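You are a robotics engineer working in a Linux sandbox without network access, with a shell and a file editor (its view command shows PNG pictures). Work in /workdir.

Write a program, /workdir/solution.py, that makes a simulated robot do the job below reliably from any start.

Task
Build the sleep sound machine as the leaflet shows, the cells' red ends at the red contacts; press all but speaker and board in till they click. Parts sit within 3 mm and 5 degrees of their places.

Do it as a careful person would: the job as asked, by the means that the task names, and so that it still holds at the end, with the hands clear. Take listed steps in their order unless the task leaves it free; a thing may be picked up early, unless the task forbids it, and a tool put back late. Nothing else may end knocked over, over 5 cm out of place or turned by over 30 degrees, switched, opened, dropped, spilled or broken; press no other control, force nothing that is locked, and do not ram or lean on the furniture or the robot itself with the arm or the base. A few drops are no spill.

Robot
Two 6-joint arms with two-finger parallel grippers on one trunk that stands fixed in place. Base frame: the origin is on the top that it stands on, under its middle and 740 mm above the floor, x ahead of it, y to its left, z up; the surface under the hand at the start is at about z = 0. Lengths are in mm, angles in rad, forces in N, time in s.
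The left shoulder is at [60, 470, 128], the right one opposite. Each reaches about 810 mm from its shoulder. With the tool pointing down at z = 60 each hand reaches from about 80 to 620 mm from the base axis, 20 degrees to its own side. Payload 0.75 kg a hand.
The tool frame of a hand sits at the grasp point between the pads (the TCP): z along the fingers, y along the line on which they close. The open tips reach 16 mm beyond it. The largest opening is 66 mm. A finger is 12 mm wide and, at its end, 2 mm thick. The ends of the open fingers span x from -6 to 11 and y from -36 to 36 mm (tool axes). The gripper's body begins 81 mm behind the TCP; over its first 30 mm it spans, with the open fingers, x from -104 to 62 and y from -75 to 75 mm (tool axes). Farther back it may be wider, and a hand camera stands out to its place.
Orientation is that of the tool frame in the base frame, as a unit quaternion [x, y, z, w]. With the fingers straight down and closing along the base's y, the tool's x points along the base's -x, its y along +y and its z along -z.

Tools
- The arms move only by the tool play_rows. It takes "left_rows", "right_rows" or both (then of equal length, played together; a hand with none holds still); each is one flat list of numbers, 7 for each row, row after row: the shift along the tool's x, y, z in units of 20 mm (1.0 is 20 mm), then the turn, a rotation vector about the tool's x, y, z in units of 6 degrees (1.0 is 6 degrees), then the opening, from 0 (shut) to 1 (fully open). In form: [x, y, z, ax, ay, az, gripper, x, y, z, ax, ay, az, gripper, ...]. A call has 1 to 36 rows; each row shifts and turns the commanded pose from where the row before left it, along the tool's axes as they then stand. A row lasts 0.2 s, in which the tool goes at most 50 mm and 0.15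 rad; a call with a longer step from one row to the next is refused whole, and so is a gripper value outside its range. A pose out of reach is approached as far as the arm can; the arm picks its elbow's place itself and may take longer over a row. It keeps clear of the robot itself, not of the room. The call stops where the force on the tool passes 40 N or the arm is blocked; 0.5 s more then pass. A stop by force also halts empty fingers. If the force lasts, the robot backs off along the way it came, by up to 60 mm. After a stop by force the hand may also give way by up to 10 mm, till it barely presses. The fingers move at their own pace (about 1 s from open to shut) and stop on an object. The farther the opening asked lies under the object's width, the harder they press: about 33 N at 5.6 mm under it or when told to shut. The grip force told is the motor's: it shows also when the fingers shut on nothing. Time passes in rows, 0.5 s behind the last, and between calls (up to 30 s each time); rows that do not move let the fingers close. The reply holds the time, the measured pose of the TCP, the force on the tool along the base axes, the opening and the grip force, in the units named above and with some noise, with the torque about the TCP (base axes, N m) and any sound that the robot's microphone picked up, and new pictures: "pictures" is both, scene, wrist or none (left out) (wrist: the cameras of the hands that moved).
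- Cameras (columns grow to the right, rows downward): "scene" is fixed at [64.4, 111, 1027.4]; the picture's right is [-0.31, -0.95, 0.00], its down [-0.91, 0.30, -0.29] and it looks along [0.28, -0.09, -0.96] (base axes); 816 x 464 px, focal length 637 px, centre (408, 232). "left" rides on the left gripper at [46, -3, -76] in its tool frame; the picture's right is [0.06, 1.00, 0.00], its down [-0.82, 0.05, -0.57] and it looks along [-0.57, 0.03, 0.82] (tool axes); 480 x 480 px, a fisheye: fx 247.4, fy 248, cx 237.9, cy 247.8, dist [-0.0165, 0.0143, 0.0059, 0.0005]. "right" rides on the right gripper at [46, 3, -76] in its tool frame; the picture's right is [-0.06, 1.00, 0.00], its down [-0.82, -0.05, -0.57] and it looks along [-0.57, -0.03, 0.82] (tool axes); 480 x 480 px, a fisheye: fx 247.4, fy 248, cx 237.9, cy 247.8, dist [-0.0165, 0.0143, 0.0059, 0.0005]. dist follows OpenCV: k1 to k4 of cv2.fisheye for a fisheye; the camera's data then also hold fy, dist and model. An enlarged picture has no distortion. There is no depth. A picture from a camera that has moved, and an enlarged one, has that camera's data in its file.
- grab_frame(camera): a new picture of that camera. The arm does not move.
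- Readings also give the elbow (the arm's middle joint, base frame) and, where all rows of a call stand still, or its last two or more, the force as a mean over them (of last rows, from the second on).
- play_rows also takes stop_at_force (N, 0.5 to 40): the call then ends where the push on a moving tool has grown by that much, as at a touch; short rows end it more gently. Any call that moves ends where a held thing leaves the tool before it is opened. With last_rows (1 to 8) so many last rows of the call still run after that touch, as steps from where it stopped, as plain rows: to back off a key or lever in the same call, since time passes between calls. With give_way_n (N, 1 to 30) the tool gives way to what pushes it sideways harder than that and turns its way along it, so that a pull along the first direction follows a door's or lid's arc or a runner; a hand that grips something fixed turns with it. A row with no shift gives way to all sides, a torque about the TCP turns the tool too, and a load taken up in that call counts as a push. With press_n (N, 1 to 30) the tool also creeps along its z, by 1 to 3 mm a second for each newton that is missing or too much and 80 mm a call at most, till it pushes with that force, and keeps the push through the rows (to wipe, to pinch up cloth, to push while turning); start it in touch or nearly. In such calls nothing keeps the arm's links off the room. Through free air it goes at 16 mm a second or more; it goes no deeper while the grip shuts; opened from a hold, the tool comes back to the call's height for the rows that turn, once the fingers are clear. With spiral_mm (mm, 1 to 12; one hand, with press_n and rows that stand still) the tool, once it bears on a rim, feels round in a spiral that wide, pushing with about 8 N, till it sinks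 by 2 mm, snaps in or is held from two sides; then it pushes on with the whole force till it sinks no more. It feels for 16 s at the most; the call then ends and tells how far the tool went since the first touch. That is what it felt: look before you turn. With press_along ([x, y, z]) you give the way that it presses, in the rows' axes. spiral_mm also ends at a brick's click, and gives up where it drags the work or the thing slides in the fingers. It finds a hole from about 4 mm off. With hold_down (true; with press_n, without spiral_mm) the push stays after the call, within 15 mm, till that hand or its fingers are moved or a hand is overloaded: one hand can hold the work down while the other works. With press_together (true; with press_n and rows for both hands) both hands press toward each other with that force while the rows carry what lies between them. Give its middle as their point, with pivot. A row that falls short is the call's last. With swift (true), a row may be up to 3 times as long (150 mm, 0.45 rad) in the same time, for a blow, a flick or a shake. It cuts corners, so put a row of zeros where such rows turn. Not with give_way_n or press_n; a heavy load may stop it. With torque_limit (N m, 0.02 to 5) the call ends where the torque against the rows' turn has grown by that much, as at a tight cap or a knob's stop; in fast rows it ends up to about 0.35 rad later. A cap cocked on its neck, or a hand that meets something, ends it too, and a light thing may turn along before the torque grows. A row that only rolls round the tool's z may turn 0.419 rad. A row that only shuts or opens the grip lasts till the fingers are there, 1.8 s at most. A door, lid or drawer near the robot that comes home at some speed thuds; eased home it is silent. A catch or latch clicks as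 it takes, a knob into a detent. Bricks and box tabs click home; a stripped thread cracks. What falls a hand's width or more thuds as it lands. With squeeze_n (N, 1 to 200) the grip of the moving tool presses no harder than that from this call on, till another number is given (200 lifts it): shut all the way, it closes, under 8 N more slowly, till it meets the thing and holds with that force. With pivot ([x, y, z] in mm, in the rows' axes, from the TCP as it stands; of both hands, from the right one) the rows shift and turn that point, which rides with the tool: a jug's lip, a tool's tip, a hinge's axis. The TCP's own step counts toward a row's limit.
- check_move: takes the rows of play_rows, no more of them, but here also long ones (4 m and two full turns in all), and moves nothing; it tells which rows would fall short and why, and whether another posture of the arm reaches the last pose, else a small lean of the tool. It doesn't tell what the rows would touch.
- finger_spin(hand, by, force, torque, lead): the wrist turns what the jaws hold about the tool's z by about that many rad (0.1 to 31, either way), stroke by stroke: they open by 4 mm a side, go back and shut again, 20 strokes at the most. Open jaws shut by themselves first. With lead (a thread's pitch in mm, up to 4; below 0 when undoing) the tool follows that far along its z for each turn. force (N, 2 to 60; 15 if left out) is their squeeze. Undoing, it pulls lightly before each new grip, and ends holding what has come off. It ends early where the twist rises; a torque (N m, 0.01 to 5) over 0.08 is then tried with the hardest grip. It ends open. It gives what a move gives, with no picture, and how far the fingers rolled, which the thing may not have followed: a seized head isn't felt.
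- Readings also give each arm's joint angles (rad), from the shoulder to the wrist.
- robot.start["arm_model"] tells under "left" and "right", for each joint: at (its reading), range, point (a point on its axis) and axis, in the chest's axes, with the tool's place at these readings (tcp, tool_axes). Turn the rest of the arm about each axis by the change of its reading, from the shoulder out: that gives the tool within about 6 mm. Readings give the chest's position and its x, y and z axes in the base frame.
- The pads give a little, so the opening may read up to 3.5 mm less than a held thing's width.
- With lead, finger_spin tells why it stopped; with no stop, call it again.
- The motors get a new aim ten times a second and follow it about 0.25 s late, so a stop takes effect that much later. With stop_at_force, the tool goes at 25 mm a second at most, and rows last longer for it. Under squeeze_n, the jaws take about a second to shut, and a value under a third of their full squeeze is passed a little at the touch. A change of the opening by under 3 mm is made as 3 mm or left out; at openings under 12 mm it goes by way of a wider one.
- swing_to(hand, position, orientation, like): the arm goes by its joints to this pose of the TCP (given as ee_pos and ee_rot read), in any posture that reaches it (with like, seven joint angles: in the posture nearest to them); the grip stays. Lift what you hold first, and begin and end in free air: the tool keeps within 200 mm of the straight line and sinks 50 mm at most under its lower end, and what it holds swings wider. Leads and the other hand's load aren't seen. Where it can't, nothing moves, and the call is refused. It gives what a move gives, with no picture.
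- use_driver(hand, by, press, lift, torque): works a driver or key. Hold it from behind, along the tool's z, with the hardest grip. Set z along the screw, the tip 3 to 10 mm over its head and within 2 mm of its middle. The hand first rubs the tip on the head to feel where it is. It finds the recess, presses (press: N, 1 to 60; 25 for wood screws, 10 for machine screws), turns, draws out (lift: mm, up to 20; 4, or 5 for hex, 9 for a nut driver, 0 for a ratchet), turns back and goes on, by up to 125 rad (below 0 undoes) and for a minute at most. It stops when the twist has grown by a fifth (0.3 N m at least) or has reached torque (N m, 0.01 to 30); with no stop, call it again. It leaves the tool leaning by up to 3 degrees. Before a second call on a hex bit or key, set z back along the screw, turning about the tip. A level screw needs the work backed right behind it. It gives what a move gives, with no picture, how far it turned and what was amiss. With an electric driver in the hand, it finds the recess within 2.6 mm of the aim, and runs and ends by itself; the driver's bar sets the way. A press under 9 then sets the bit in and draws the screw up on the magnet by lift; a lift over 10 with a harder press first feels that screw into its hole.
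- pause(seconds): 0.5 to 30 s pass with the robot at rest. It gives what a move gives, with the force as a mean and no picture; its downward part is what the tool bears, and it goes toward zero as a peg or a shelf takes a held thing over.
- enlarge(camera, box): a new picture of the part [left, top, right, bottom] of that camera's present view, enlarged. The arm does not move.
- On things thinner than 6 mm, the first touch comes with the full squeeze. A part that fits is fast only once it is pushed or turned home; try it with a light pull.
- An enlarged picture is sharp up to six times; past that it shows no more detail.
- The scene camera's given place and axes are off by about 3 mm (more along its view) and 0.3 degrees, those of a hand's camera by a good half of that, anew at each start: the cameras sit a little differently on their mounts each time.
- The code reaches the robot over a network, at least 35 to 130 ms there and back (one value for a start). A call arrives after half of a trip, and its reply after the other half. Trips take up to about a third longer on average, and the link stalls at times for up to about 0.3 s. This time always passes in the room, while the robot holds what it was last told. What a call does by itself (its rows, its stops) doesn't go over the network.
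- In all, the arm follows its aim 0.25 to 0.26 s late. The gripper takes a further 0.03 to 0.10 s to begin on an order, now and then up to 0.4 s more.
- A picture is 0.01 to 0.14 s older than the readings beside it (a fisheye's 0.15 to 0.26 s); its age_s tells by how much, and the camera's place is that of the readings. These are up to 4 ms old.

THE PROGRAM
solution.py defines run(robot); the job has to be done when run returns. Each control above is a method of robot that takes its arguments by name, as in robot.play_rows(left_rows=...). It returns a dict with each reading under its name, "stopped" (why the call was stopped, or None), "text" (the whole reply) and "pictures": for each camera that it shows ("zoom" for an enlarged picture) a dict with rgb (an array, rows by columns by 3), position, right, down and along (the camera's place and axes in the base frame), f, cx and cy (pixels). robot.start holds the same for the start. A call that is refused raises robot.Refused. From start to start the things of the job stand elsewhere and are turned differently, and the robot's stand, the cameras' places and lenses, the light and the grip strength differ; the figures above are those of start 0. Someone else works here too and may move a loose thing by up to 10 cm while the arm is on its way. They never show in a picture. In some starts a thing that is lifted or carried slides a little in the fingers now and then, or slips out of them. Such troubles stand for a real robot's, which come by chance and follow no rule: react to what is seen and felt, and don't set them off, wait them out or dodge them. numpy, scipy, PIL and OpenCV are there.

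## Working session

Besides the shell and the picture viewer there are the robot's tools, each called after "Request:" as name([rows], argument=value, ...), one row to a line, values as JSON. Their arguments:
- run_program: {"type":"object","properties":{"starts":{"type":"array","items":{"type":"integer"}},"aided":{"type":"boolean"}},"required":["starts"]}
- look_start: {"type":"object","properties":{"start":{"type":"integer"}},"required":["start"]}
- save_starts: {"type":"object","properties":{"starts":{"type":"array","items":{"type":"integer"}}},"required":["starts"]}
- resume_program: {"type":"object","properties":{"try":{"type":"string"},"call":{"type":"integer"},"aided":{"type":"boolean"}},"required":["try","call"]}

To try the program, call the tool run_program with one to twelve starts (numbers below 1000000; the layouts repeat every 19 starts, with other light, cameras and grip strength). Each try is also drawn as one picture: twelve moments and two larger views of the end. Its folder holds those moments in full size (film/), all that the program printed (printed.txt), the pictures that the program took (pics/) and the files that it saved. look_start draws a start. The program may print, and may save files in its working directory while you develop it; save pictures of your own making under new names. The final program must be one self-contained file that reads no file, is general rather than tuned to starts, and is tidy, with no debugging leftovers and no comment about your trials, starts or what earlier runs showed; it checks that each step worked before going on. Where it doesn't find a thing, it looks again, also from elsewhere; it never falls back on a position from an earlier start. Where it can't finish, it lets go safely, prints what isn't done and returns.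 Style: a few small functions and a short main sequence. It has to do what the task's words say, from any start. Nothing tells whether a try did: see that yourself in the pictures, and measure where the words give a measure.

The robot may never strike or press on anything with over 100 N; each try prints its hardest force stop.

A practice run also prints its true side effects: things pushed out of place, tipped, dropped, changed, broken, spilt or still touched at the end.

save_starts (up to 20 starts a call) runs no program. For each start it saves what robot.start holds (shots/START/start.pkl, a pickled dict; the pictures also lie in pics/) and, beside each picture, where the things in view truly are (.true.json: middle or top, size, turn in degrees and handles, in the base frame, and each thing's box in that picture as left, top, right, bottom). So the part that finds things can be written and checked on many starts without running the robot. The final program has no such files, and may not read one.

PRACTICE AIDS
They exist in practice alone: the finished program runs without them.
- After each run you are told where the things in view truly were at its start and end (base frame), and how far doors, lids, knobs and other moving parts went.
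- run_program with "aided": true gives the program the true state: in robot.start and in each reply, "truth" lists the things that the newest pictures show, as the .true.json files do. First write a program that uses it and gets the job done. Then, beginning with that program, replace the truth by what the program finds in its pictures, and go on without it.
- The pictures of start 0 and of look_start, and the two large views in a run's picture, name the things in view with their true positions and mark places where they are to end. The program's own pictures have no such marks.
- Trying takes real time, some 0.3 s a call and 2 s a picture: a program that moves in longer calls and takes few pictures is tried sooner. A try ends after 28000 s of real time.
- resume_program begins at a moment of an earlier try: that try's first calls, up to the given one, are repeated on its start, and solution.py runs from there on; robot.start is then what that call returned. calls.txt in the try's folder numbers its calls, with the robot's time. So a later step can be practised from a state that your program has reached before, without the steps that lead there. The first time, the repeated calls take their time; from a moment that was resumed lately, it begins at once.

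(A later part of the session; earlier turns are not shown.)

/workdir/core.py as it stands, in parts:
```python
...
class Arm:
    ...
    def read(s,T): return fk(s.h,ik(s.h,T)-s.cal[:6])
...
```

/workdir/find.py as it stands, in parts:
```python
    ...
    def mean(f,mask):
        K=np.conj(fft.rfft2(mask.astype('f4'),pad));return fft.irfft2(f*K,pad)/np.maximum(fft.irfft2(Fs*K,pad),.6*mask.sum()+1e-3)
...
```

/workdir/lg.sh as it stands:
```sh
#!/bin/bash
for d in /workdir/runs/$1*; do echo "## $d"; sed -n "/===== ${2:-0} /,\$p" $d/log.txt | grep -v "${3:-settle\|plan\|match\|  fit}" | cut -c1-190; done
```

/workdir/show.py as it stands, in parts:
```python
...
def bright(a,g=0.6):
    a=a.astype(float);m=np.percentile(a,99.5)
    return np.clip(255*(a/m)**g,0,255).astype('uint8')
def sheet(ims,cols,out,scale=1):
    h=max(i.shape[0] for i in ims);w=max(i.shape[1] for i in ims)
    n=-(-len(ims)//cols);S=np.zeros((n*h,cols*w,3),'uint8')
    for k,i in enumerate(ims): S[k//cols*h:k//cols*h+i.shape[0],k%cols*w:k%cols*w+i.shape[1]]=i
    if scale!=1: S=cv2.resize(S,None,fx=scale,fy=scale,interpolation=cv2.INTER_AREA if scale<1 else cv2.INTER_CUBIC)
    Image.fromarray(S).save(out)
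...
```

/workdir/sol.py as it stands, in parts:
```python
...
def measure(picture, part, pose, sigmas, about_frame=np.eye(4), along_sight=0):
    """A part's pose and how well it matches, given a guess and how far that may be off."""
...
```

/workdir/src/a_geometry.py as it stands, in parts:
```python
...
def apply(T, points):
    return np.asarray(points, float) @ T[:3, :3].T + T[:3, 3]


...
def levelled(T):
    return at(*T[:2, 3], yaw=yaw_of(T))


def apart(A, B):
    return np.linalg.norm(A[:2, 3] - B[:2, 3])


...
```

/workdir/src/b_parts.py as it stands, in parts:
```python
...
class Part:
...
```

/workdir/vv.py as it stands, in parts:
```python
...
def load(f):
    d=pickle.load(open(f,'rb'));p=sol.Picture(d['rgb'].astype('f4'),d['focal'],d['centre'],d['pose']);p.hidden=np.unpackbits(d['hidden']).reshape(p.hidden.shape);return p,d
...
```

View /workdir/start0/pics/000_scene.png

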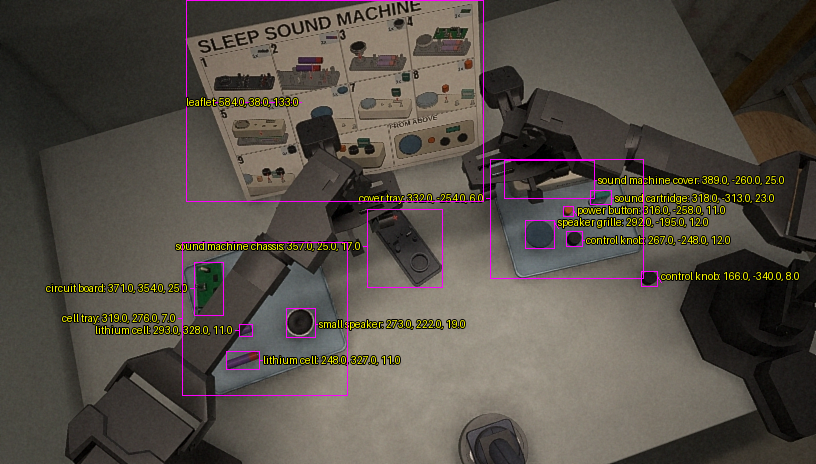

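```bash
cd /workdir; ls -t pics | head -50; ls runs; cat vv.py; python3 st.py 028 | cut -c1-900
```

```text
v.png
002_start15
003_start15
004_start2
005_start14
006_start10
006_start12
006_start17
006_start3
007_start14
008_start14
009_start14
010_start14
011_start14
012_start14
013_start0
013_start10
013_start14
014_start14
015_start14
015_start3
016_start14
017_start14
017_start3
018_start19
018_start24
018_start25
018_start28
018_start29
018_start30
018_start32
018_start36
019_start0
020_start0
021_start0
022_start0
023_start0
024_start0
024_start14
024_start25
025_start1
026_start1
027_start1
028_start1
028_start2
028_start5
"""python3 vv.py run ids... : overlay sheet -> /workdir/pics/v.png"""
import sys,pickle,glob,numpy as np,cv2,sol
from show import bright,sheet
def load(f):
    d=pickle.load(open(f,'rb'));p=sol.Picture(d['rgb'].astype('f4'),d['focal'],d['centre'],d['pose']);p.hidden=np.unpackbits(d['hidden']).reshape(p.hidden.shape);return p,d
def draw(p,fits,title=''):
    im=np.ascontiguousarray(bright(p.rgb))
    cv2.drawContours(im,cv2.findContours(p.hidden.copy(),cv2.RETR_LIST,cv2.CHAIN_APPROX_SIMPLE)[0],-1,(0,90,255),1)
    for name,S,T0,T,m,pose in fits:
        p.pose=pose
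        for u in sol.visible_edges(p,S,T,max(.8,np.ptp(sol.corners(S),axis=0).max()/70))[1]: cv2.circle(im,tuple((u*16).astype(int).tolist()),12,(255,255,0),-1,cv2.LINE_AA,4)
        title+=' %s %.2f'%(name[:5],m)
    cv2.putText(im,title,(4,14),0,.45,(255,0,255),1);return im
if __name__=='__main__':
    run=glob.glob('/workdir/runs/%s*'%sys.argv[1])[0];ims=[]
    for i in sys.argv[2:]:
        p,d=load(run+'/dev/%04d.pkl'%int(i));last={}
        for f in d['fits']: last[f[0],tuple((f[3][:2,3]/25).round())]=f
        ims.append(draw(p,last.values(),i))
    sheet(ims,min(3,len(ims)),'/workdir/pics/v.png')
## 028_start1 END t 1066 calls 449
  0 c38 held [ 0.09 -0.09 -1.4  -0.56  0.64 -5.  ] 0.84 (-0.4,0.6|4.1) SNAPh@8/9 z0.2 S[0.1 -0.5 2.2 t1 m0.69] S[0.1 -0.5 1.4 t2 m0.77]
  1 c90 (0.1,0.5|2.8) SNAPh@4/7 z-0.0 S[-0.2 -0.6 2.8 t1 m0.77] S[-0.2 -0.5 2.7 t1 m0.76]
  2 c140 (-0.7,0.2|-0.1) z-0.6 S[-0.4 0.4 -0.4 t0 m1.30]
  3 c164 (-0.3,-0.3|-0.4) z-1.1 S[0.0 -0.1 0.1 t0 m0.77]
  4 c188 (0.3,-1.1|4.4) SNAPh@0/12 z4.4 S[0.2 0.0 0.1 t0 m0.94]
  5 c220 (-0.2,-1.5|2.8) z2.7 S[0.3 0.2 0.5 t1 m0.82] SNAPf@24/26 S[0.2 0.0 0.3 t1 m0.78]
  6 c263 (-0.3,-2.4|8.3) (1.6,-1.6|8.5) held [-0.29 -0.09  1.47  0.18  2.84  0.13] 0.91 (0.3,-0.9|4.6) SNAPh@24/25 z0.8 S[-0.1 0.1 0.7 t0 m0.95] S[2.4 -1.0 -0.5 t4 m0.88]
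  7 c322 (-0.4,-0.8|1.0) SNAPh@12/13 z-0.2 S[-0.4 -0.6 -1.1 t1 m0.92] S[-0.6 0.1 -1.2 t1 m0.76]
  8 c362 held [-0.04  0.05  0.08 -0.55  0.02 -0.02] 0.47 (-0.2,-0.5|1.7) SNAPh@24/26 z0.3 S[-0.1 0.1 -0.3 t0 m0.92] S[-0.2 0.2 -0.4 t0 m0.93]
  9 c404 (0.2,-1.0|1.7) SNAPh@8/12 z0.6 S[-0.1 0.2 0.1 t0 m1.02] S[-0.1 0.2 0.1 t0 m1.02]
## 028_start2 END t 1353 calls 580
  0 c38 (-0.0,0.1|4.3) SNAPh@12/9 z0.9 S[-1.1 -0.6 2.6 t3 m0.87] S[1.0 1.0 -1.9 t2 m0.77]
  1 c91 held [ 0.53 -0.07 -1.86  0.07  1.49  0.21] 0.59 (0.3,0.3|2.8) SNAPh@0/10 z1.2 S[1.2 -0.0 -2.6 t3 m0.71] S[-1.7 -0.6 2.6 t2 m0.83]
  2 c141 (-0.4,-0.7|-0.2) z-0.2 S[-0.1 -0.2 0.3 t0 m1.28]
  3 c165 held [-0.54  0.08  0.71  0.76 -0.63 -1.74] 0.29 held [ 0.04  0.5   0.02  1.15 -0.24 -0.31] 0.27 (0.9,-1.3|1.0) z0.7 S[-0.2 0.1 -0.0 t0 m0.98]
  4 c189 (-0.8,1.1|1.3) SNAPh@12/15 z-0.1 S[0.0 -0.3 -0.0 t1 m0.93]
  5 c221 (-1.0,0.1|2.4) z2.1 S[0.1 -0.0 0.1 t1 m1.14] SNAPf@28/28 S[-0.1 -0.0 -0.1 t0 m1.13]
  6 c265 (-0.7,-0.3|6.0) (2.0,1.5|6.0) (-3.1,0.8|15.7) (-2.6,-1.1|15.7) (-1.0,1.8|5.8) (-0.1,1.9|14.8) (-2.3,2.5|16.2) (0.0,0.2|16.0) (-0.6,1.9|6.2) (-3.4,-1.9|14.8) !!cartridge: the cartridge does not go into its seat (-0.6,0.7|6.4) (-1.1,2.5|15.5) (-0.6,0.8|6.7) (0.7,1.1|6.5) (-1.1,0.7|6.3) (2.1,2.6|6.3) (-2.4,1.8|8.3) (0.4,-0.0|5.7) (-0.1,2.4|8.6) (-1.2,-0.3|4.9) SNAPh@24/25 z1.5 S[-2.5 1.4 -0.6 t4 m0.67] S[-2.8 1.7 -0.8 t5 m0.70]
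  7 c450 (-1.1,-1.9|0.7) SNAPh@16/19 z-0.8 S[-1.2 -1.8 -2.1 t1 m0.91] S[-1.3 -1.8 -2.2 t1 m0.85]
  8 c492 (1.6,-0.1|10.9) (-0.2,-0.9|1.2) SNAPh@24/27 z-0.1 S[-0.4 0.2 -1.5 t1 m1.02] S[-0.4 0.1 -1.5 t1 m1.04]
  9 c537 (-0.7,0.0|1.9) SNAPh@24/26 z0.8 S[0.2 0.1 -0.2 t1 m1.20] S[0.1 0.3 -0.4 t1 m1.22]
## 028_start5 END t 1210 calls 456
  0 c38 (-0.1,-0.5|3.1) SNAPh@4/6 z-0.0 S[-0.9 -0.1 0.9 t1 m0.59] S[1.6 -0.7 -3.2 t3 m0.60]
  1 c90 (0.8,-0.3|2.8) SNAPh@4/5 z0.2 S[-2.9 0.9 4.4 t2 m0.72] S[-2.8 0.9 4.2 t3 m0.72]
  2 c140 held [-0.06  0.    2.33  0.36  0.07 -0.04] 1.06 (0.2,-0.8|0.4) z0.4 S[0.2 -0.3 0.2 t1 m1.13]
  3 c164 !!board: the board is no longer under the hand (0.3,-0.2|0.3) z0.2 S[-0.7 0.3 0.7 t0 m0.70]
  4 c196 (0.0,0.2|2.3) SNAPh@28/26 z0.8 S[0.0 -0.0 0.1 t0 m0.95]
  5 c294 (0.0,1.1|2.0) z2.0 S[0.1 -0.4 2.0 t0 m0.83] SNAPf@24/26 S[0.0 -0.2 0.8 t0 m0.84]
  6 c337 (-0.3,2.6|7.0) (3.2,1.1|7.2) held [ 0.9   0.04  1.13 -0.02  4.76  0.03] 0.64 (1.7,2.7|5.5) (-0.3,4.1|7.8) held [ 0.18  0.1  -0.42  0.11  4.04 -0.01] 0.74 (0.1,5.7|9.8) (0.4,3.6|9.8) held [ 0.73 -0.01  0.68 -0.3   5.55 -0.13] 0.71 (1.2,5.1|8.7) (-0.3,2.5|8.6) held [ 0.1   0.03 -0.18  0.09  4.46  0.05] 0.80 (1.1,0.9|6.9) (-2.7,3.7|9.1) !!cartridge: the cartridge does not go into its seat !!cartridge: the cartridge is no longer under the hand !!cartridge: the cartridge is no longer under the hand !!cartridge: the fingers are 0.0 mm apart on the cartridge !!cartridge: the cartridge is no longer under the hand !!cartridge: the cartridge is no longer under the hand !!Traceback (most recent call last): !!sol.Trouble: the cartridge could not be fitted
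```

```bash
cd /workdir; ./lg.sh 028_start1 6 "settle\|plan" | sed -n 1,60p | grep -v "head pan"; cat show.py
```

```text
## /workdir/runs/028_start1
===== 6 call 263 t 648
  match 265 cartridge 0.61+0.74 [ 271.7 -273.5    4.3] 94
  fit 267 cartridge 0.66 [-0.5   0.01 -0.01 -0.    0.04  0.03]
   grasp [ 1.35 -0.09  1.21]
   width 24.8
  fit 273 cartridge 0.66 [-0.05  0.44 -0.28  0.54  0.04  0.01]
  held [-0.15  0.03  0.27 -0.04 -0.54 -0.01] 0.66
  fit 275 cartridge 0.87 [ 0.19 -0.53  0.48 -0.44 -0.08 -0.05]
  held [ 0.29 -0.14 -0.47  0.08  0.44  0.05] 0.87
  fit 276 chassis 0.78 [ 0.48  0.09  0.13  0.03 -0.24  0.08]
  fit 276 chassis 0.78 [ 0.11 -0.22  0.11  0.05 -0.22  0.03]
  push 0 [-0.35 -2.35  8.27 -0.87 -0.02  0.06] F [-0.3  3.5 15.6] 24.8
  push 8 [-0.7  -1.17  8.21 -0.55  0.02  0.06] F [-0.5 -1.2  8.5] 24.8
  push 0 [ 1.65 -1.55  8.47 -0.78 -0.09  0.39] F [-1.6 -5.  14.6] 24.8
  push 8 [ 1.49 -0.73  8.51 -0.46 -0.05  0.31] F [-2.  -3.5  8.1] 24.8
  fit 287 cartridge 0.56 [-0.31 -1.56 -1.39 -2.04  0.46  0.22]
  held [ 0.45  0.06  1.47 -0.46  2.04 -0.21] 0.56
  fit 288 chassis 0.14 [ 0.93 -2.01  0.18 -0.04  0.05 -0.54]
  fit 288 chassis 0.14 [ 0.66 -0.05 -0.17 -0.04 -0.05 -0.  ]
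  match 290 chassis 0.69+0.82 [223.1  35.2  -0.5] 159
  match 290 chassis 0.25+0.20 [394.6  41.6   0.2] 170
  match 290 chassis 0.19+0.16 [388.6 -99.3  -0. ] -121
  fit 292 cartridge 0.91 [ 0.18 -1.27 -1.32 -2.84 -0.16 -0.15]
  held [-0.29 -0.09  1.47  0.18  2.84  0.13] 0.91
  fit 293 chassis 0.96 [0.16 0.87 0.38 0.25 0.14 0.07]
  fit 293 chassis 0.96 [0.01 0.   0.39 0.25 0.14 0.  ]
  push 0 [ 0.27 -0.88  4.58 -0.13 -0.07 -0.07] F [-0.7  2.8 10.8] 24.8
  push 4 [ 0.27 -0.88  4.48 -0.13 -0.07 -0.07] F [-0.2  2.5  8.7] 24.8
  push 8 [ 0.22 -0.61  4.39 -0.07  0.03 -0.08] F [ 2.8  7.8 14.1] 24.8
  push 12 [ 0.21 -0.5   4.37 -0.29 -0.1  -0.07] F [ 2.7  8.7 17.1] 24.8
  push 16 [ 0.31 -0.47  4.17 -0.29 -0.1  -0.07] F [ 0.4  3.4 17.3] 24.8
  push 20 [ 0.5   0.09  2.67 -0.2  -0.17 -0.06] F [ 1.1  6.7 18.1] 24.8
   [303] heard: snap
  push 24 [ 0.16  0.86  0.7   0.12 -0.11 -0.06] F [ 2.4 10.2 25. ] 24.8
  push 1 [-0.    1.39  0.83  0.44 -0.05 -0.07] F [-0.2 -1.5  7.4] 24.8
  fit 309 chassis 0.75 [-0.05  0.4  -0.22 -0.02 -0.23  0.12]
  fit 309 chassis 0.74 [ 0.01 -0.01  0.17  0.22 -0.1   0.  ]
  fit 309 cartridge 0.95 [-0.12  0.07  0.67 -0.31 -0.08 -0.22]
SEATED cartridge [-0.12  0.07  0.67 -0.31 -0.08 -0.22] 0.95
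TRUTH [('chassis', [222.0, 35.0, 17.0], 159.0, 0, [0.0, 34.0]), ('rtridge', [181.0, 34.0, 48.0], -21.0, 0, [29.0, 66.0])]
  push 4 [-0.44  0.41  0.78] F [0.4 2.3 8.8] 0.0
  push 8 [-0.54  0.31  0.78] F [ 2.1  7.  15.3] 0.0
  push 12 [-0.54  0.31  0.68] F [-1.  -2.3 12.8] 0.0
  push 16 [-0.64  0.11  0.69] F [ 0.9  3.4 19.3] 0.0
  push 20 [-0.64  0.01  0.69] F [ 0.2  4.6 21.8] 0.0
  push 1 [-0.44  0.2   0.79] F [0.4 0.1 8. ] 0.0
  fit 322 chassis 0.74 [ 0.21 -0.07  0.2  -0.12 -0.04  0.04]
  fit 322 chassis 0.74 [-0.   -0.01  0.36  0.08 -0.14 -0.01]
  fit 322 cartridge 0.88 [ 2.39 -1.02 -0.52 -1.31 -3.73  1.06]
SEATED cartridge [ 2.39 -1.02 -0.52 -1.31 -3.73  1.06] 0.88
TRUTH [('chassis', [222.0, 35.0, 17.0], 159.0, 0, [0.0, 34.0]), ('rtridge', [181.0, 34.0, 48.0], -21.0, 0, [29.0, 66.0])]
===== 7 call 322 t 779
  match 324 button 0.65+0.98 [ 259.1 -221.     3.1] -0
  fit 326 button 0.88 [-0.21  0.43  0.33  0.05 -0.03 -0.  ]
   grasp [ 0.89  0.17 -0.04]
   width 12.8
  fit 332 button 1.09 [-0.13  0.14  0.48  0.48  0.19  0.01]
  held [ 0.1   0.07 -0.48 -0.48  0.2  -0.01] 1.09
  fit 334 button 0.92 [-0.03 -0.    0.02 -0.04  0.09 -0.  ]
import sys,pickle,numpy as np,cv2
from PIL import Image
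def bright(a,g=0.6):
    a=a.astype(float);m=np.percentile(a,99.5)
    return np.clip(255*(a/m)**g,0,255).astype('uint8')
def sheet(ims,cols,out,scale=1):
    h=max(i.shape[0] for i in ims);w=max(i.shape[1] for i in ims)
    n=-(-len(ims)//cols);S=np.zeros((n*h,cols*w,3),'uint8')
    for k,i in enumerate(ims): S[k//cols*h:k//cols*h+i.shape[0],k%cols*w:k%cols*w+i.shape[1]]=i
    if scale!=1: S=cv2.resize(S,None,fx=scale,fy=scale,interpolation=cv2.INTER_AREA if scale<1 else cv2.INTER_CUBIC)
    Image.fromarray(S).save(out)
def plot(series,w=400,h=300,title=''):
    im=np.full((h,w,3),255,'uint8');X=np.concatenate([s[0] for s in series]);Y=np.concatenate([s[1] for s in series])
    x0,x1,y0,y1=X.min(),X.max()+1e-9,Y.min(),Y.max()+1e-9
    for k,(x,y) in enumerate(series):
        p=np.c_[10+(np.array(x)-x0)/(x1-x0)*(w-20),h-10-(np.array(y)-y0)/(y1-y0)*(h-20)].astype(np.int32);c=[(220,0,0),(0,0,220),(0,150,0),(200,120,0),(150,0,150),(0,150,150)][k%6]
        cv2.polylines(im,[p],False,c,1,cv2.LINE_AA);[cv2.circle(im,tuple(int(v) for v in u),2,c,-1) for u in p]
    cv2.putText(im,'%s x %.1f..%.1f y %.1f..%.1f'%(title,x0,x1,y0,y1),(5,12),0,.4,(0,0,0));return im
```

```bash
cd /workdir; python3 vv.py 028_start1 267 273 275 292 309 322
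```

```text
(no output)
```

View /workdir/pics/v.png

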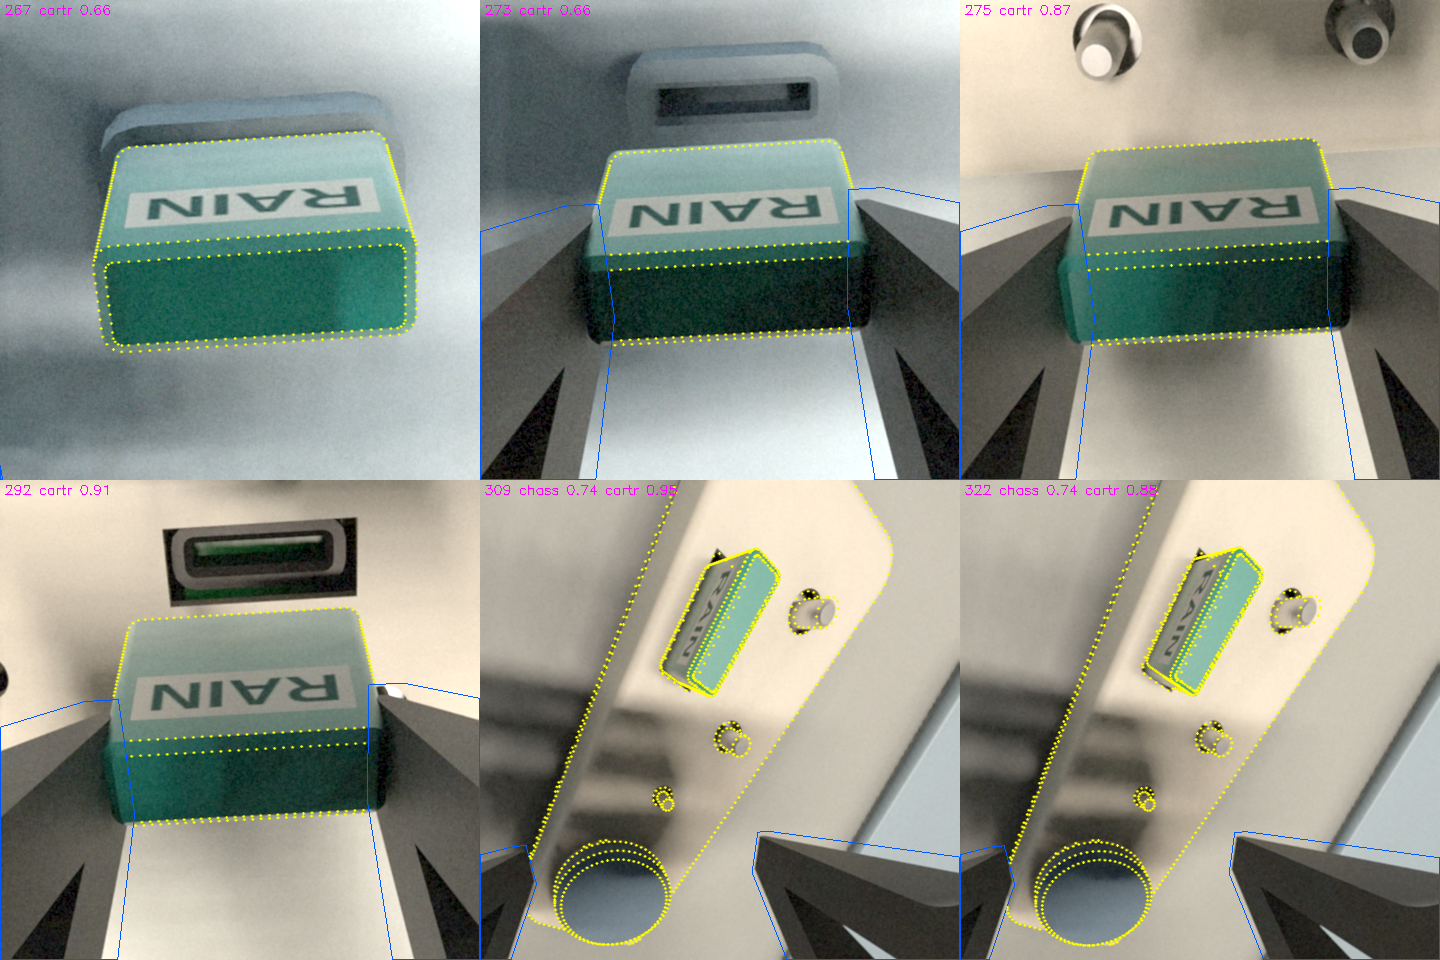

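```bash
cd /workdir; cat > tc.py <<'E'
import glob,pickle,numpy as np,cv2,sol
from show import bright,sheet
from vv import load
out=[]
for f in sorted(glob.glob('runs/0[12][0-9]*/dev/*.pkl')):
    try: d=pickle.load(open(f,'rb'))
    except Exception as e: continue
    for t in d.get('truth') or []:
        if 'cartridge' in t['name'] and t['tilt']<5:
            c=np.array(t['centre']);e=d['pose'][:3,3]-c;y=np.radians(t['yaw']);side=e@[-np.sin(y),np.cos(y),0]/np.linalg.norm(e)
            P=sol.apply(sol.inv(d['pose']),c+[0,0,8]);u=np.array(d['centre'])+d['focal']*P[:2]/P[2];r=d['focal']*30/P[2]
            if side>.3 and P[2]>0 and (u>r).all() and (u<np.array(d['rgb'].shape[1::-1])-r).all(): out.append((side*r,f,u,r,side))
out.sort(key=lambda o:-o[0]);ims=[]
for s,f,u,r,side in out[:40:4]:
    d=pickle.load(open(f,'rb'));a=d['rgb'][int(u[1]-r):int(u[1]+r),int(u[0]-r):int(u[0]+r)];ims.append(cv2.resize(bright(a),(240,240),interpolation=cv2.INTER_CUBIC));print(f,side)
sheet(ims,5,'pics/v.png')
E
python3 tc.py
```

```text
runs/028_start5/dev/0339.pkl 0.5145040708085392
runs/028_start5/dev/0266.pkl 0.302543304594069
runs/020_start0/dev/0152.pkl 0.3019586746797292
```

View /workdir/pics/v.png

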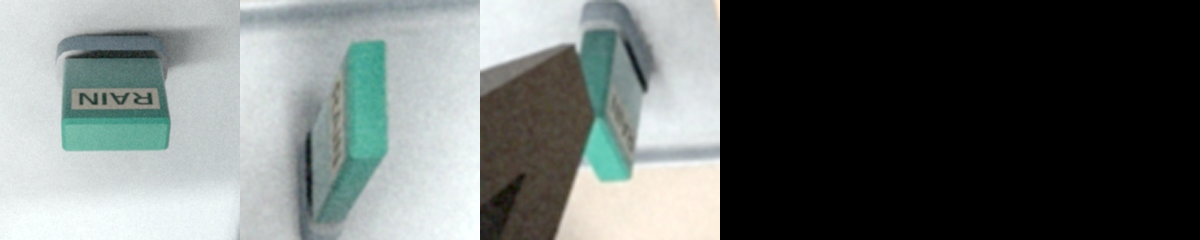

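```bash
cd /workdir; ./lg.sh 028_start5 6 "settle\|plan" | grep -v "head pan" | cut -c1-130 | sed -n '1,45p;100,140p'
```

```text
## /workdir/runs/028_start5
===== 6 call 337 t 891
  match 339 cartridge 0.79+0.78 [ 255.4 -247.9    3.3] 86
  fit 341 cartridge 0.57 [-0.17 -0.12  0.06 -0.01 -0.16 -0.06]
   grasp [0.44 0.6  0.45]
   width 24.7
  fit 347 cartridge 0.73 [ 0.05  0.06  0.7   0.03 -0.23 -0.15]
  held [-0.23  0.08 -0.66  0.27 -0.03  0.08] 0.73
  fit 349 cartridge 0.74 [-0.22  0.1  -0.22 -0.09  0.34  0.21]
  held [-0.08  0.05  0.26 -0.38  0.09 -0.11] 0.74
  fit 350 chassis 0.88 [-0.2  -0.08  0.16  0.11  0.19  0.13]
  fit 350 chassis 0.89 [ 0.    0.01  0.09 -0.1   0.17 -0.  ]
  push 0 [-0.32  2.61  7.05  0.34 -0.22 -0.04] F [ 0.7  3.5 14.4] 24.7
  push 8 [-0.32  2.49  6.57  0.58 -0.1  -0.11] F [ 3.9  7.1 11.4] 24.7
  push 0 [ 3.25  1.09  7.19  0.67 -0.16 -0.29] F [ -4.3 -11.8   8.1] 24.7
  push 8 [ 3.21  0.4   6.97  0.43 -0.1  -0.28] F [ 4.8 11.3 13.6] 24.7
  fit 361 cartridge 0.64 [-0.07 -3.04 -1.28 -4.76  0.05 -0.02]
  held [ 0.9   0.04  1.13 -0.02  4.76  0.03] 0.64
  fit 362 chassis 0.86 [ 2.24 -2.49  0.11 -0.02  0.03 -1.13]
  fit 362 chassis 0.85 [ 0.02  0.    0.21 -0.12  0.15 -0.01]
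  push 0 [ 1.66  2.67  5.47  0.41 -0.18 -0.33] F [-1.  -2.4 12.5] 24.7
  push 8 [ 1.59  2.57  5.38  0.4  -0.06 -0.15] F [ 5.3  9.6 13.2] 24.7
  push 0 [-0.26  4.06  7.8   0.8  -0.05 -0.31] F [ 0.2  0.6 14.3] 24.7
  push 8 [-0.28  2.73  7.69  0.54 -0.08  0.1 ] F [ 1.6  4.2 11.7] 24.7
  fit 373 cartridge 0.74 [-0.05 -2.53  0.4  -4.04 -0.1  -0.03]
  held [ 0.18  0.1  -0.42  0.11  4.04 -0.01] 0.74
  fit 374 chassis 0.91 [-0.02 -4.67 -0.36 -0.09  0.01 -2.86]
  fit 374 chassis 0.91 [ 0.02  0.01 -0.13 -0.19  0.11 -0.01]
  push 0 [ 0.09  5.72  9.81  1.35 -0.2  -0.02] F [-4.  -8.4  8.9] 24.7
  push 8 [ 0.03  3.14  9.54  0.67 -0.18  0.18] F [2.3 3.6 9.5] 24.7
  push 0 [ 0.41  3.59  9.83  1.57 -0.09 -0.  ] F [-0.6 -1.  12.9] 24.7
  push 8 [ 0.18 -1.88  7.78 -0.01 -0.13  0.21] F [0.6 0.6 6.7] 24.7
  fit 385 cartridge 0.71 [-0.11 -3.38 -0.76 -5.55  0.23  0.26]
  held [ 0.73 -0.01  0.68 -0.3   5.55 -0.13] 0.71
  fit 386 chassis 0.92 [ 0.2  -5.29  0.16  0.07 -0.01 -3.94]
  fit 386 chassis 0.92 [ 0.02  0.    0.07 -0.1   0.06 -0.01]
  push 0 [1.25 5.07 8.66 1.13 0.01 0.11] F [-2.  -2.9  9.5] 24.7
  push 8 [ 1.22  2.54  8.57  0.26  0.08 -0.07] F [-0.9 -0.2  9.3] 24.7
  push 0 [-0.28  2.48  8.63  0.95  0.12 -0.35] F [ 0.9 -0.1 10.5] 24.7
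  push 8 [-0.13  0.36  8.3   0.59  0.12  0.  ] F [1.5 4.3 9.6] 24.7
  fit 397 cartridge 0.80 [-0.02 -2.66  0.24 -4.46 -0.02 -0.09]
  held [ 0.1   0.03 -0.18  0.09  4.46  0.05] 0.80
  fit 398 chassis 0.86 [-0.1  -6.25  0.13 -0.11 -0.07 -4.13]
  fit 398 chassis 0.86 [ 0.01  0.    0.22 -0.19 -0.03 -0.01]
  push 0 [1.06 0.89 6.91 0.88 0.06 0.03] F [-3.1 -6.  10.8] 24.7
  fit 454 cartridge 0.23 [-1.42 -0.73  0.17  0.03  0.01  0.12]
cartridge: the cartridge is no longer under the hand
Traceback (most recent call last):
  File "/workdir/devrun.py", line 58, in main
    else: sol.run(P)
          ~~~~~~~^^^
  File "sol.py", line 1054, in run
    build(arms, parts)
    ~~~~~^^^^^^^^^^^^^
  File "sol.py", line 1065, in build
    mount(arms, part, parts)
    ~~~~~^^^^^^^^^^^^^^^^^^^
  File "sol.py", line 1045, in mount
    raise Trouble(f'the {part.name} could not be fitted')
sol.Trouble: the cartridge could not be fitted
END t 1210 calls 456
```

```bash
cd /workdir; ls runs/028_start5/dev | tail -22 | tr '\n' ' '; python3 vv.py 028_start5 349 361 373 $(ls runs/028_start5/dev | tail -9 | head -3 | sed 's/.pkl//')
```

```text
0362.pkl 0373.pkl 0374.pkl 0385.pkl 0386.pkl 0397.pkl 0398.pkl 0414.pkl 0416.pkl 0418.pkl 0422.pkl 0424.pkl 0426.pkl 0430.pkl 0432.pkl 0434.pkl 0442.pkl 0444.pkl 0446.pkl 0450.pkl 0452.pkl 0454.pkl 
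```

View /workdir/pics/v.png

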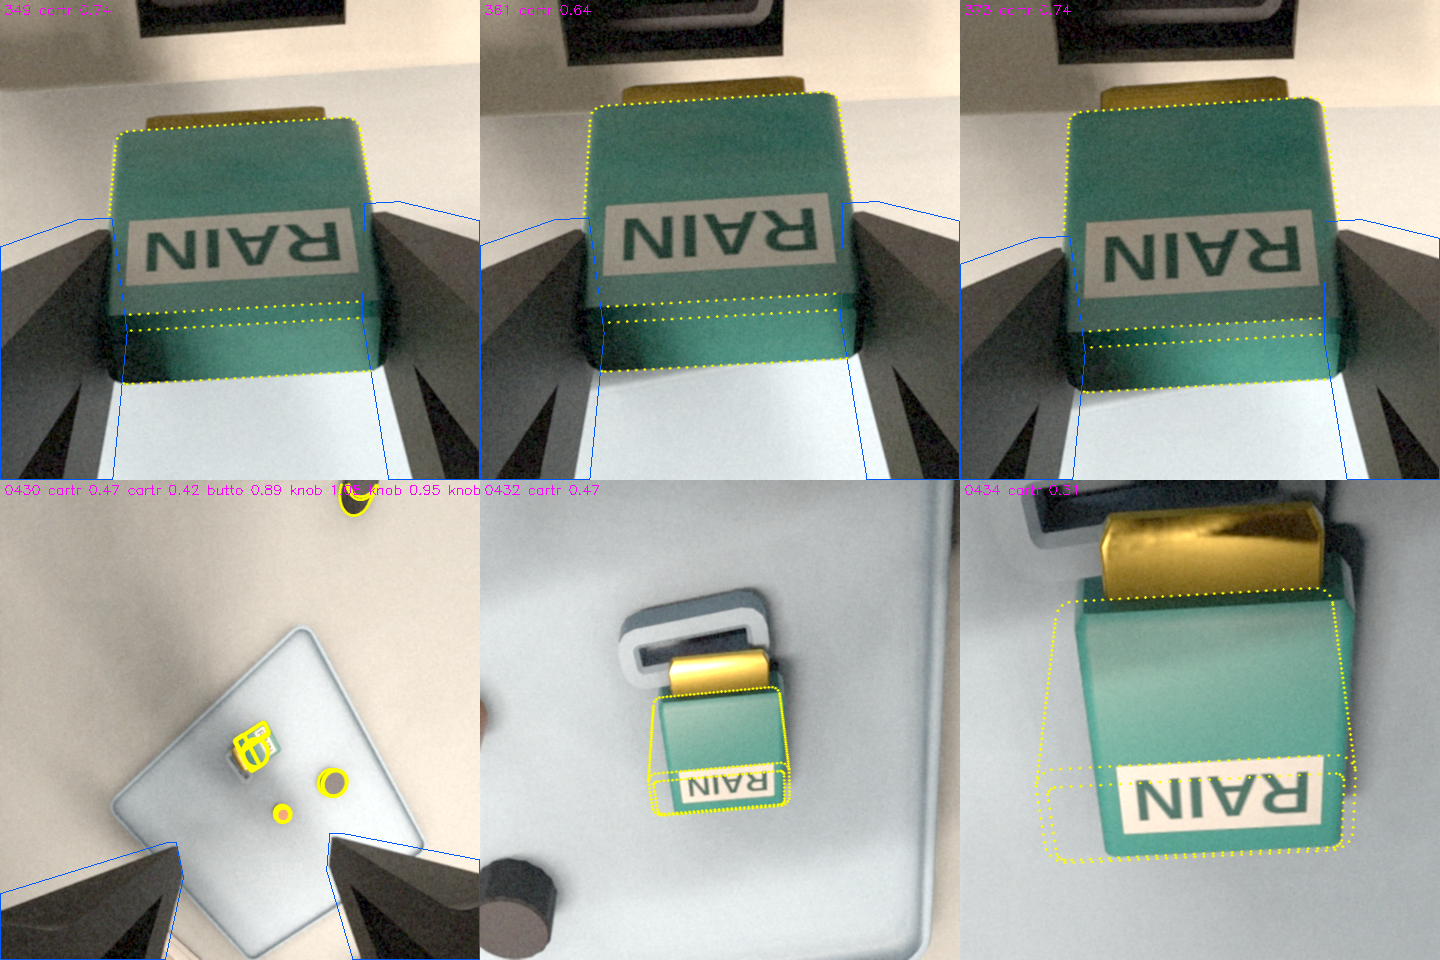

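```bash
cd /workdir; ./lg.sh 028_start2 6 "settle" | grep -v "head pan" | cut -c1-130 | sed -n '1,48p'
```

```text
## /workdir/runs/028_start2
===== 6 call 265 t 651
  plan cartridge 8.4 axis [-0.   -0.41 -0.91] w 26
  match 267 cartridge 0.62+1.15 [ 208.8 -327.2    5.6] 89
  plan cartridge 8.4 axis [-0.   -0.41 -0.91] w 26
  fit 269 cartridge 1.23 [ 0.09 -0.   -0.44  0.04  0.   -0.19]
   grasp [-1.38  0.38  0.55]
   width 25.0
  fit 275 cartridge 1.28 [ 0.5   0.45  0.56 -0.14 -0.24 -0.12]
  held [-0.25 -0.37 -0.73  0.17  0.14  0.21] 1.28
  fit 277 cartridge 1.42 [-0.1   0.71  0.03  1.06  0.05 -0.01]
  held [-0.14  0.07 -0.05 -0.05 -1.06 -0.02] 1.42
  fit 278 chassis 0.90 [ 0.08  0.75 -0.59  0.44 -0.11  0.07]
  fit 278 chassis 0.90 [-0.02 -0.08 -0.33  0.55 -0.19  0.01]
  push 0 [-0.73 -0.26  5.95  0.02  0.56 -0.03] F [ 3.4  3.7 14.2] 25.0
  push 8 [-0.73 -0.26  5.85  0.02  0.56 -0.03] F [ 0.2  1.3 11.5] 25.0
  push 0 [ 1.98  1.49  5.97 -0.1   0.31 -0.1 ] F [ 4.5  1.5 16.4] 25.0
  push 8 [ 1.9   1.38  6.06 -0.1   0.43 -0.12] F [ 6.7  6.7 14. ] 25.0
  fit 289 cartridge 1.36 [ 0.25 -0.21  0.52 -0.14 -0.27 -0.06]
  held [ 0.34 -0.1  -0.41  0.22  0.14  0.17] 1.36
  fit 290 chassis 0.49 [ 0.06 -5.18 -0.25  0.11 -0.   -3.22]
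  fit 290 chassis 0.45 [ 0.13 -0.24 -0.35  0.09 -0.04 -0.05]
  push 0 [-3.12  0.85 15.69 -0.03  1.43 -0.1 ] F [ 0.6 -2.6 21. ] 25.0
  push 8 [-2.08  0.63 15.94 -0.28  1.14  0.19] F [-2.2 -1.1  7.6] 25.0
  push 0 [-2.58 -1.12 15.71 -0.17  1.35  0.03] F [ 1.  -4.  25.2] 25.0
  push 8 [-2.42 -1.26 15.94 -0.26  0.96 -0.12] F [-3.8 -3.   7.9] 25.0
  fit 301 cartridge 1.44 [-0.16  0.22 -0.47  0.32  0.15  0.08]
  held [-0.25  0.07  0.42 -0.1  -0.32 -0.14] 1.44
  fit 302 chassis 0.84 [ 2.48  2.06  0.53  0.39 -0.1  -0.87]
  fit 302 chassis 0.84 [-0.   -0.02  0.2   0.45 -0.1  -0.  ]
  push 0 [-1.03  1.84  5.75 -0.18  0.16 -0.1 ] F [ 2.3  1.  15.6] 25.0
  push 8 [-1.03  1.76  5.66 -0.3   0.15 -0.1 ] F [ 2.5  2.6 14.3] 25.0
  push 0 [-0.07  1.93 14.76 -0.09  0.8  -0.38] F [-1.9 -5.9 22.1] 25.0
  push 8 [-0.3   1.85 14.88 -0.19  0.71 -0.24] F [-2.1 -3.1  9.2] 25.0
  fit 313 cartridge 1.39 [ 0.02  0.01  0.11 -0.18 -0.07  0.21]
  held [-0.04  0.01 -0.15  0.15  0.19 -0.15] 1.39
  fit 314 chassis 0.51 [ 5.19  4.6  -1.12  0.08  0.24 -0.57]
  fit 314 chassis 0.52 [ 0.06 -0.28 -0.94  0.08  0.21 -0.02]
  push 0 [-2.32  2.48 16.23 -0.31  0.95 -0.27] F [ 0.2 -6.  27.1] 25.0
  push 8 [-2.52  2.39 16.44 -0.42  0.97 -0.16] F [-2.  -1.7 12. ] 25.0
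  push 0 [ 0.04  0.23 16.01 -0.35  1.8  -0.19] F [ 2.2 -3.2 29.2] 25.0
  push 8 [-0.15 -0.2  16.04 -0.31  0.96 -0.26] F [-1.8 -2.9 13.3] 25.0
  fit 325 cartridge 1.41 [-0.13  0.01 -0.1   0.    0.1  -0.  ]
  held [-0.05  0.07  0.08 -0.1  -0.   -0.04] 1.41
  fit 326 chassis 0.88 [ 5.81  0.32  0.94  0.42 -0.32  0.21]
  fit 326 chassis 0.88 [ 0.06 -0.03  0.03  0.45 -0.18  0.02]
  push 0 [-0.63  1.91  6.18 -0.17  0.65  0.04] F [ 3.2  1.4 16.9] 25.0
  push 8 [-0.71  1.9   6.07 -0.18  0.76  0.02] F [ 6.1  5.9 13.8] 25.0
```

```bash
cd /workdir; python3 vv.py 028_start2 277 278 290 302 314 326
```

```text
(no output)
```

View /workdir/pics/v.png

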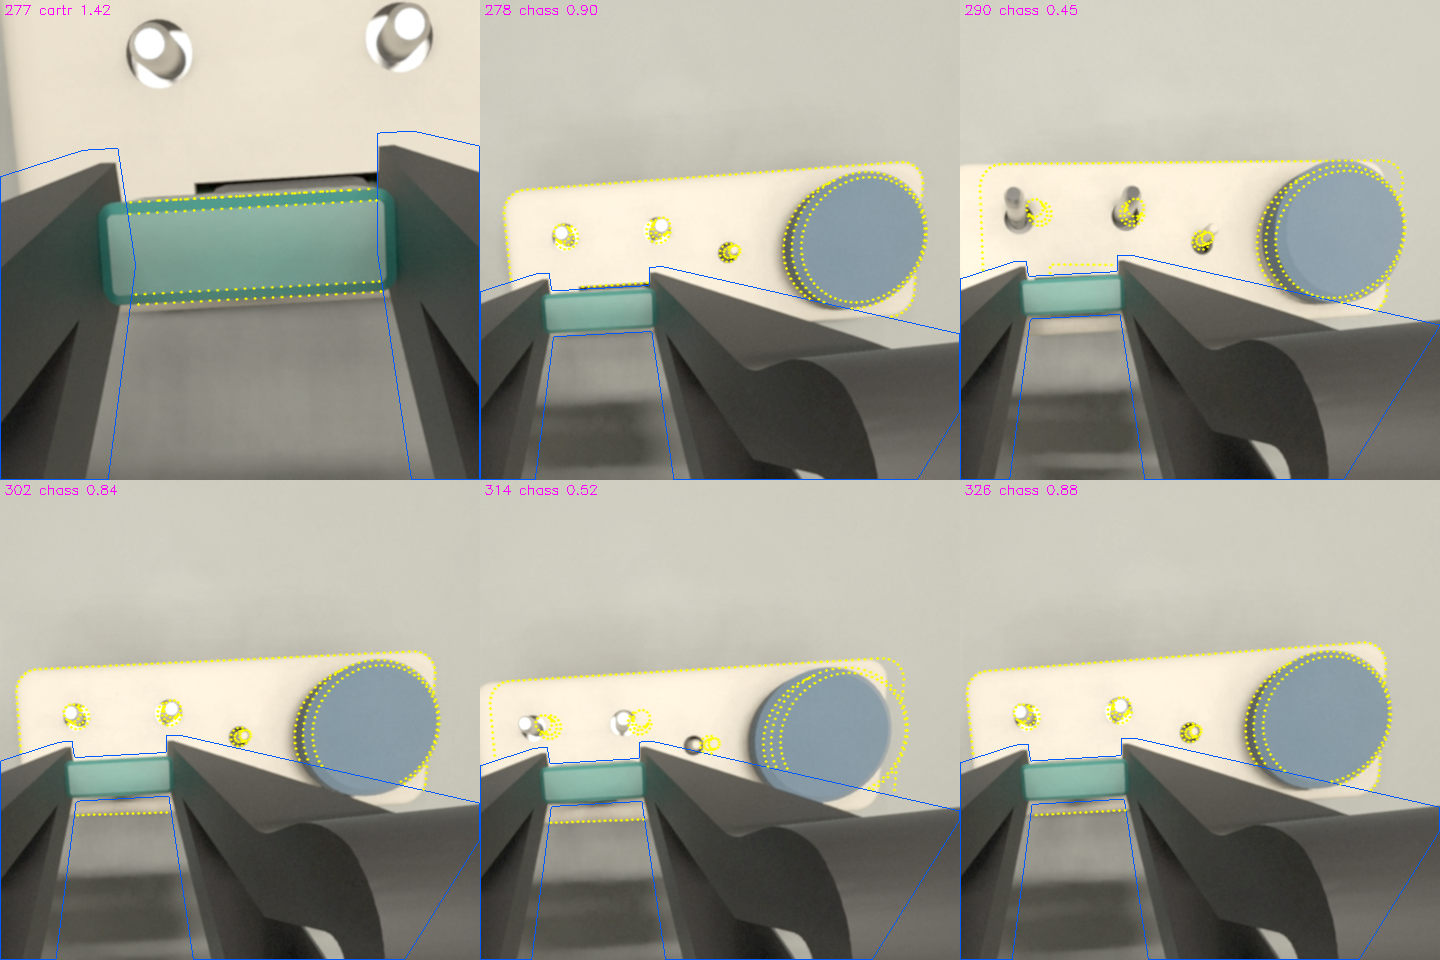

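```bash
cd /workdir; cat > ts.py <<'E'
import glob,re,sys,collections,numpy as np
D=collections.defaultdict(list)
for d in sorted(sum([glob.glob('runs/%s*'%a) for a in sys.argv[1:]],[])):
    try: L=open(d+'/log.txt').read()
    except: continue
    for sec in L.split('===== ')[1:]:
        k=int(sec.split()[0]);last={}
        for m in re.finditer(r'  fit (\d+) chassis ([\d.]+)',sec): last[m[1]]=float(m[2])
        D['machine',k]+=list(last.values())
        D['held',k]+=[float(m[1]) for m in re.finditer(r'  held \[.*?\] ([\d.]+)',sec)]
        D['seated',k]+=[float(m[1]) for m in re.finditer(r'SEATED \w+ \[.*?\] ([\d.]+)',sec)]
for k in sorted(D):
    v=np.sort(D[k]);print(k,len(v),v[:8],'med %.2f'%np.median(v) if len(v) else '')
E
python3 ts.py 02
```

```text
('held', 0) 10 [0.59 0.65 0.7  0.73 0.73 0.74 0.77 0.84] med 0.73
('held', 1) 10 [0.59 0.63 0.71 0.72 0.74 0.74 0.79 0.85] med 0.74
('held', 2) 8 [1.01 1.06 1.06 1.07 1.11 1.11 1.11 1.12] med 1.09
('held', 3) 10 [0.27 0.29 0.55 0.56 0.6  0.62 0.63 0.67] med 0.61
('held', 4) 12 [0.74 0.77 0.78 0.78 0.81 0.85 0.86 0.87] med 0.85
('held', 5) 8 [0.53 0.56 0.6  0.65 0.68 0.71 0.73 0.76] med 0.67
('held', 6) 27 [0.56 0.64 0.66 0.71 0.72 0.73 0.74 0.74] med 1.05
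('held', 7) 4 [0.92 1.09 1.13 1.22] med 1.11
('held', 8) 4 [0.47 0.52 0.66 0.76] med 0.59
('held', 9) 4 [0.51 0.56 0.68 0.78] med 0.62
('machine', 0) 14 [0.63 0.64 0.66 0.66 0.68 0.7  0.78 0.79] med 0.79
('machine', 1) 14 [0.6  0.6  0.61 0.64 0.67 0.76 0.76 0.78] med 0.77
('machine', 2) 8 [0.7  0.7  0.7  0.72 0.73 0.78 0.86 0.89] med 0.72
('machine', 3) 10 [0.09 0.59 0.69 0.71 0.73 0.77 0.81 0.84] med 0.75
('machine', 4) 14 [0.   0.04 0.11 0.62 0.66 0.67 0.82 0.83] med 0.82
('machine', 5) 12 [0.73 0.8  0.82 0.84 0.85 0.89 0.9  0.91] med 0.90
('machine', 6) 26 [0.14 0.16 0.19 0.35 0.45 0.52 0.67 0.73] med 0.78
('machine', 7) 6 [0.56 0.66 0.67 0.69 0.77 0.8 ] med 0.68
('machine', 8) 6 [0.55 0.57 0.65 0.7  0.73 0.73] med 0.68
('machine', 9) 6 [0.62 0.63 0.69 0.71 0.75 0.9 ] med 0.70
('seated', 0) 9 [0.55 0.59 0.6  0.69 0.75 0.77 0.77 0.77] med 0.75
('seated', 1) 9 [0.71 0.71 0.72 0.72 0.75 0.76 0.77 0.83] med 0.75
('seated', 2) 4 [1.13 1.28 1.3  1.32] med 1.29
('seated', 3) 4 [0.7  0.76 0.77 0.98] med 0.77
('seated', 4) 4 [0.93 0.94 0.95 0.96] med 0.94
('seated', 5) 8 [0.78 0.82 0.83 0.83 0.84 0.85 1.13 1.14] med 0.83
('seated', 6) 4 [0.67 0.7  0.88 0.95] med 0.79
('seated', 7) 4 [0.76 0.85 0.91 0.92] med 0.88
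('seated', 8) 4 [0.92 0.93 1.02 1.04] med 0.98
('seated', 9) 4 [1.02 1.02 1.2  1.22] med 1.11
```

```bash
cd /workdir; cat > tw.py <<'E'
import glob,pickle,numpy as np,cv2,sol,time
from vv import load
rng=np.random.default_rng(1);res={}
fs=[f for f in sorted(glob.glob('runs/028*/dev/*.pkl'))];n=0
for f in fs:
    p,d=load(f);F=[x for x in d['fits'] if x[0]=='chassis']
    if len(F)!=2 or F[-1][4]<.55 or len(d['fits'])>3: continue
    n+=1
    if n%2: continue
    name,S,T0,T,m,pose=F[-1];part=sol.Part('chassis',S,[],1)
    for k in range(2):
        a=rng.uniform(0,6.3);start=sol.levelled(T@sol.at(10*np.cos(a),10*np.sin(a),0,rng.uniform(-.1,.1)))
        for key,chain in dict(old=[[3,.04],[.7,.01]],wide=[[8,.08],[.7,.01]],wide3=[[8,.08],[3,.04],[.7,.01]],twice=[[5,.06],[5,.06],[.7,.01]]).items():
            t=time.time();X=start
            for s,r in chain: X,mm=sol.measure(p,part,sol.levelled(X),[s,s,.4,.003,.003,r])
            res.setdefault(key,[]).append((sol.apart(X,T)<1.2,mm/m,time.time()-t))
for k,v in res.items():
    v=np.array(v);print(k,len(v),v[:,0].mean(),'bad ratio',np.sort(v[v[:,0]==0,1])[-5:],v[:,2].mean())
E
python3 tw.py
```

```text
old 80 0.4375 bad ratio [0.63840088 0.65830562 0.66960424 0.69429688 0.72501706] 0.48617411553859713
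wide 80 0.8125 bad ratio [0.57891171 0.61834458 0.63402965 0.66510559 1.03609693] 0.4925575166940689
wide3 80 0.9625 bad ratio [0.52912393 0.58994108 0.78990413] 0.7601900339126587
twice 80 0.9625 bad ratio [0.52801206 0.52898068 0.58517261] 0.7596436172723771
```

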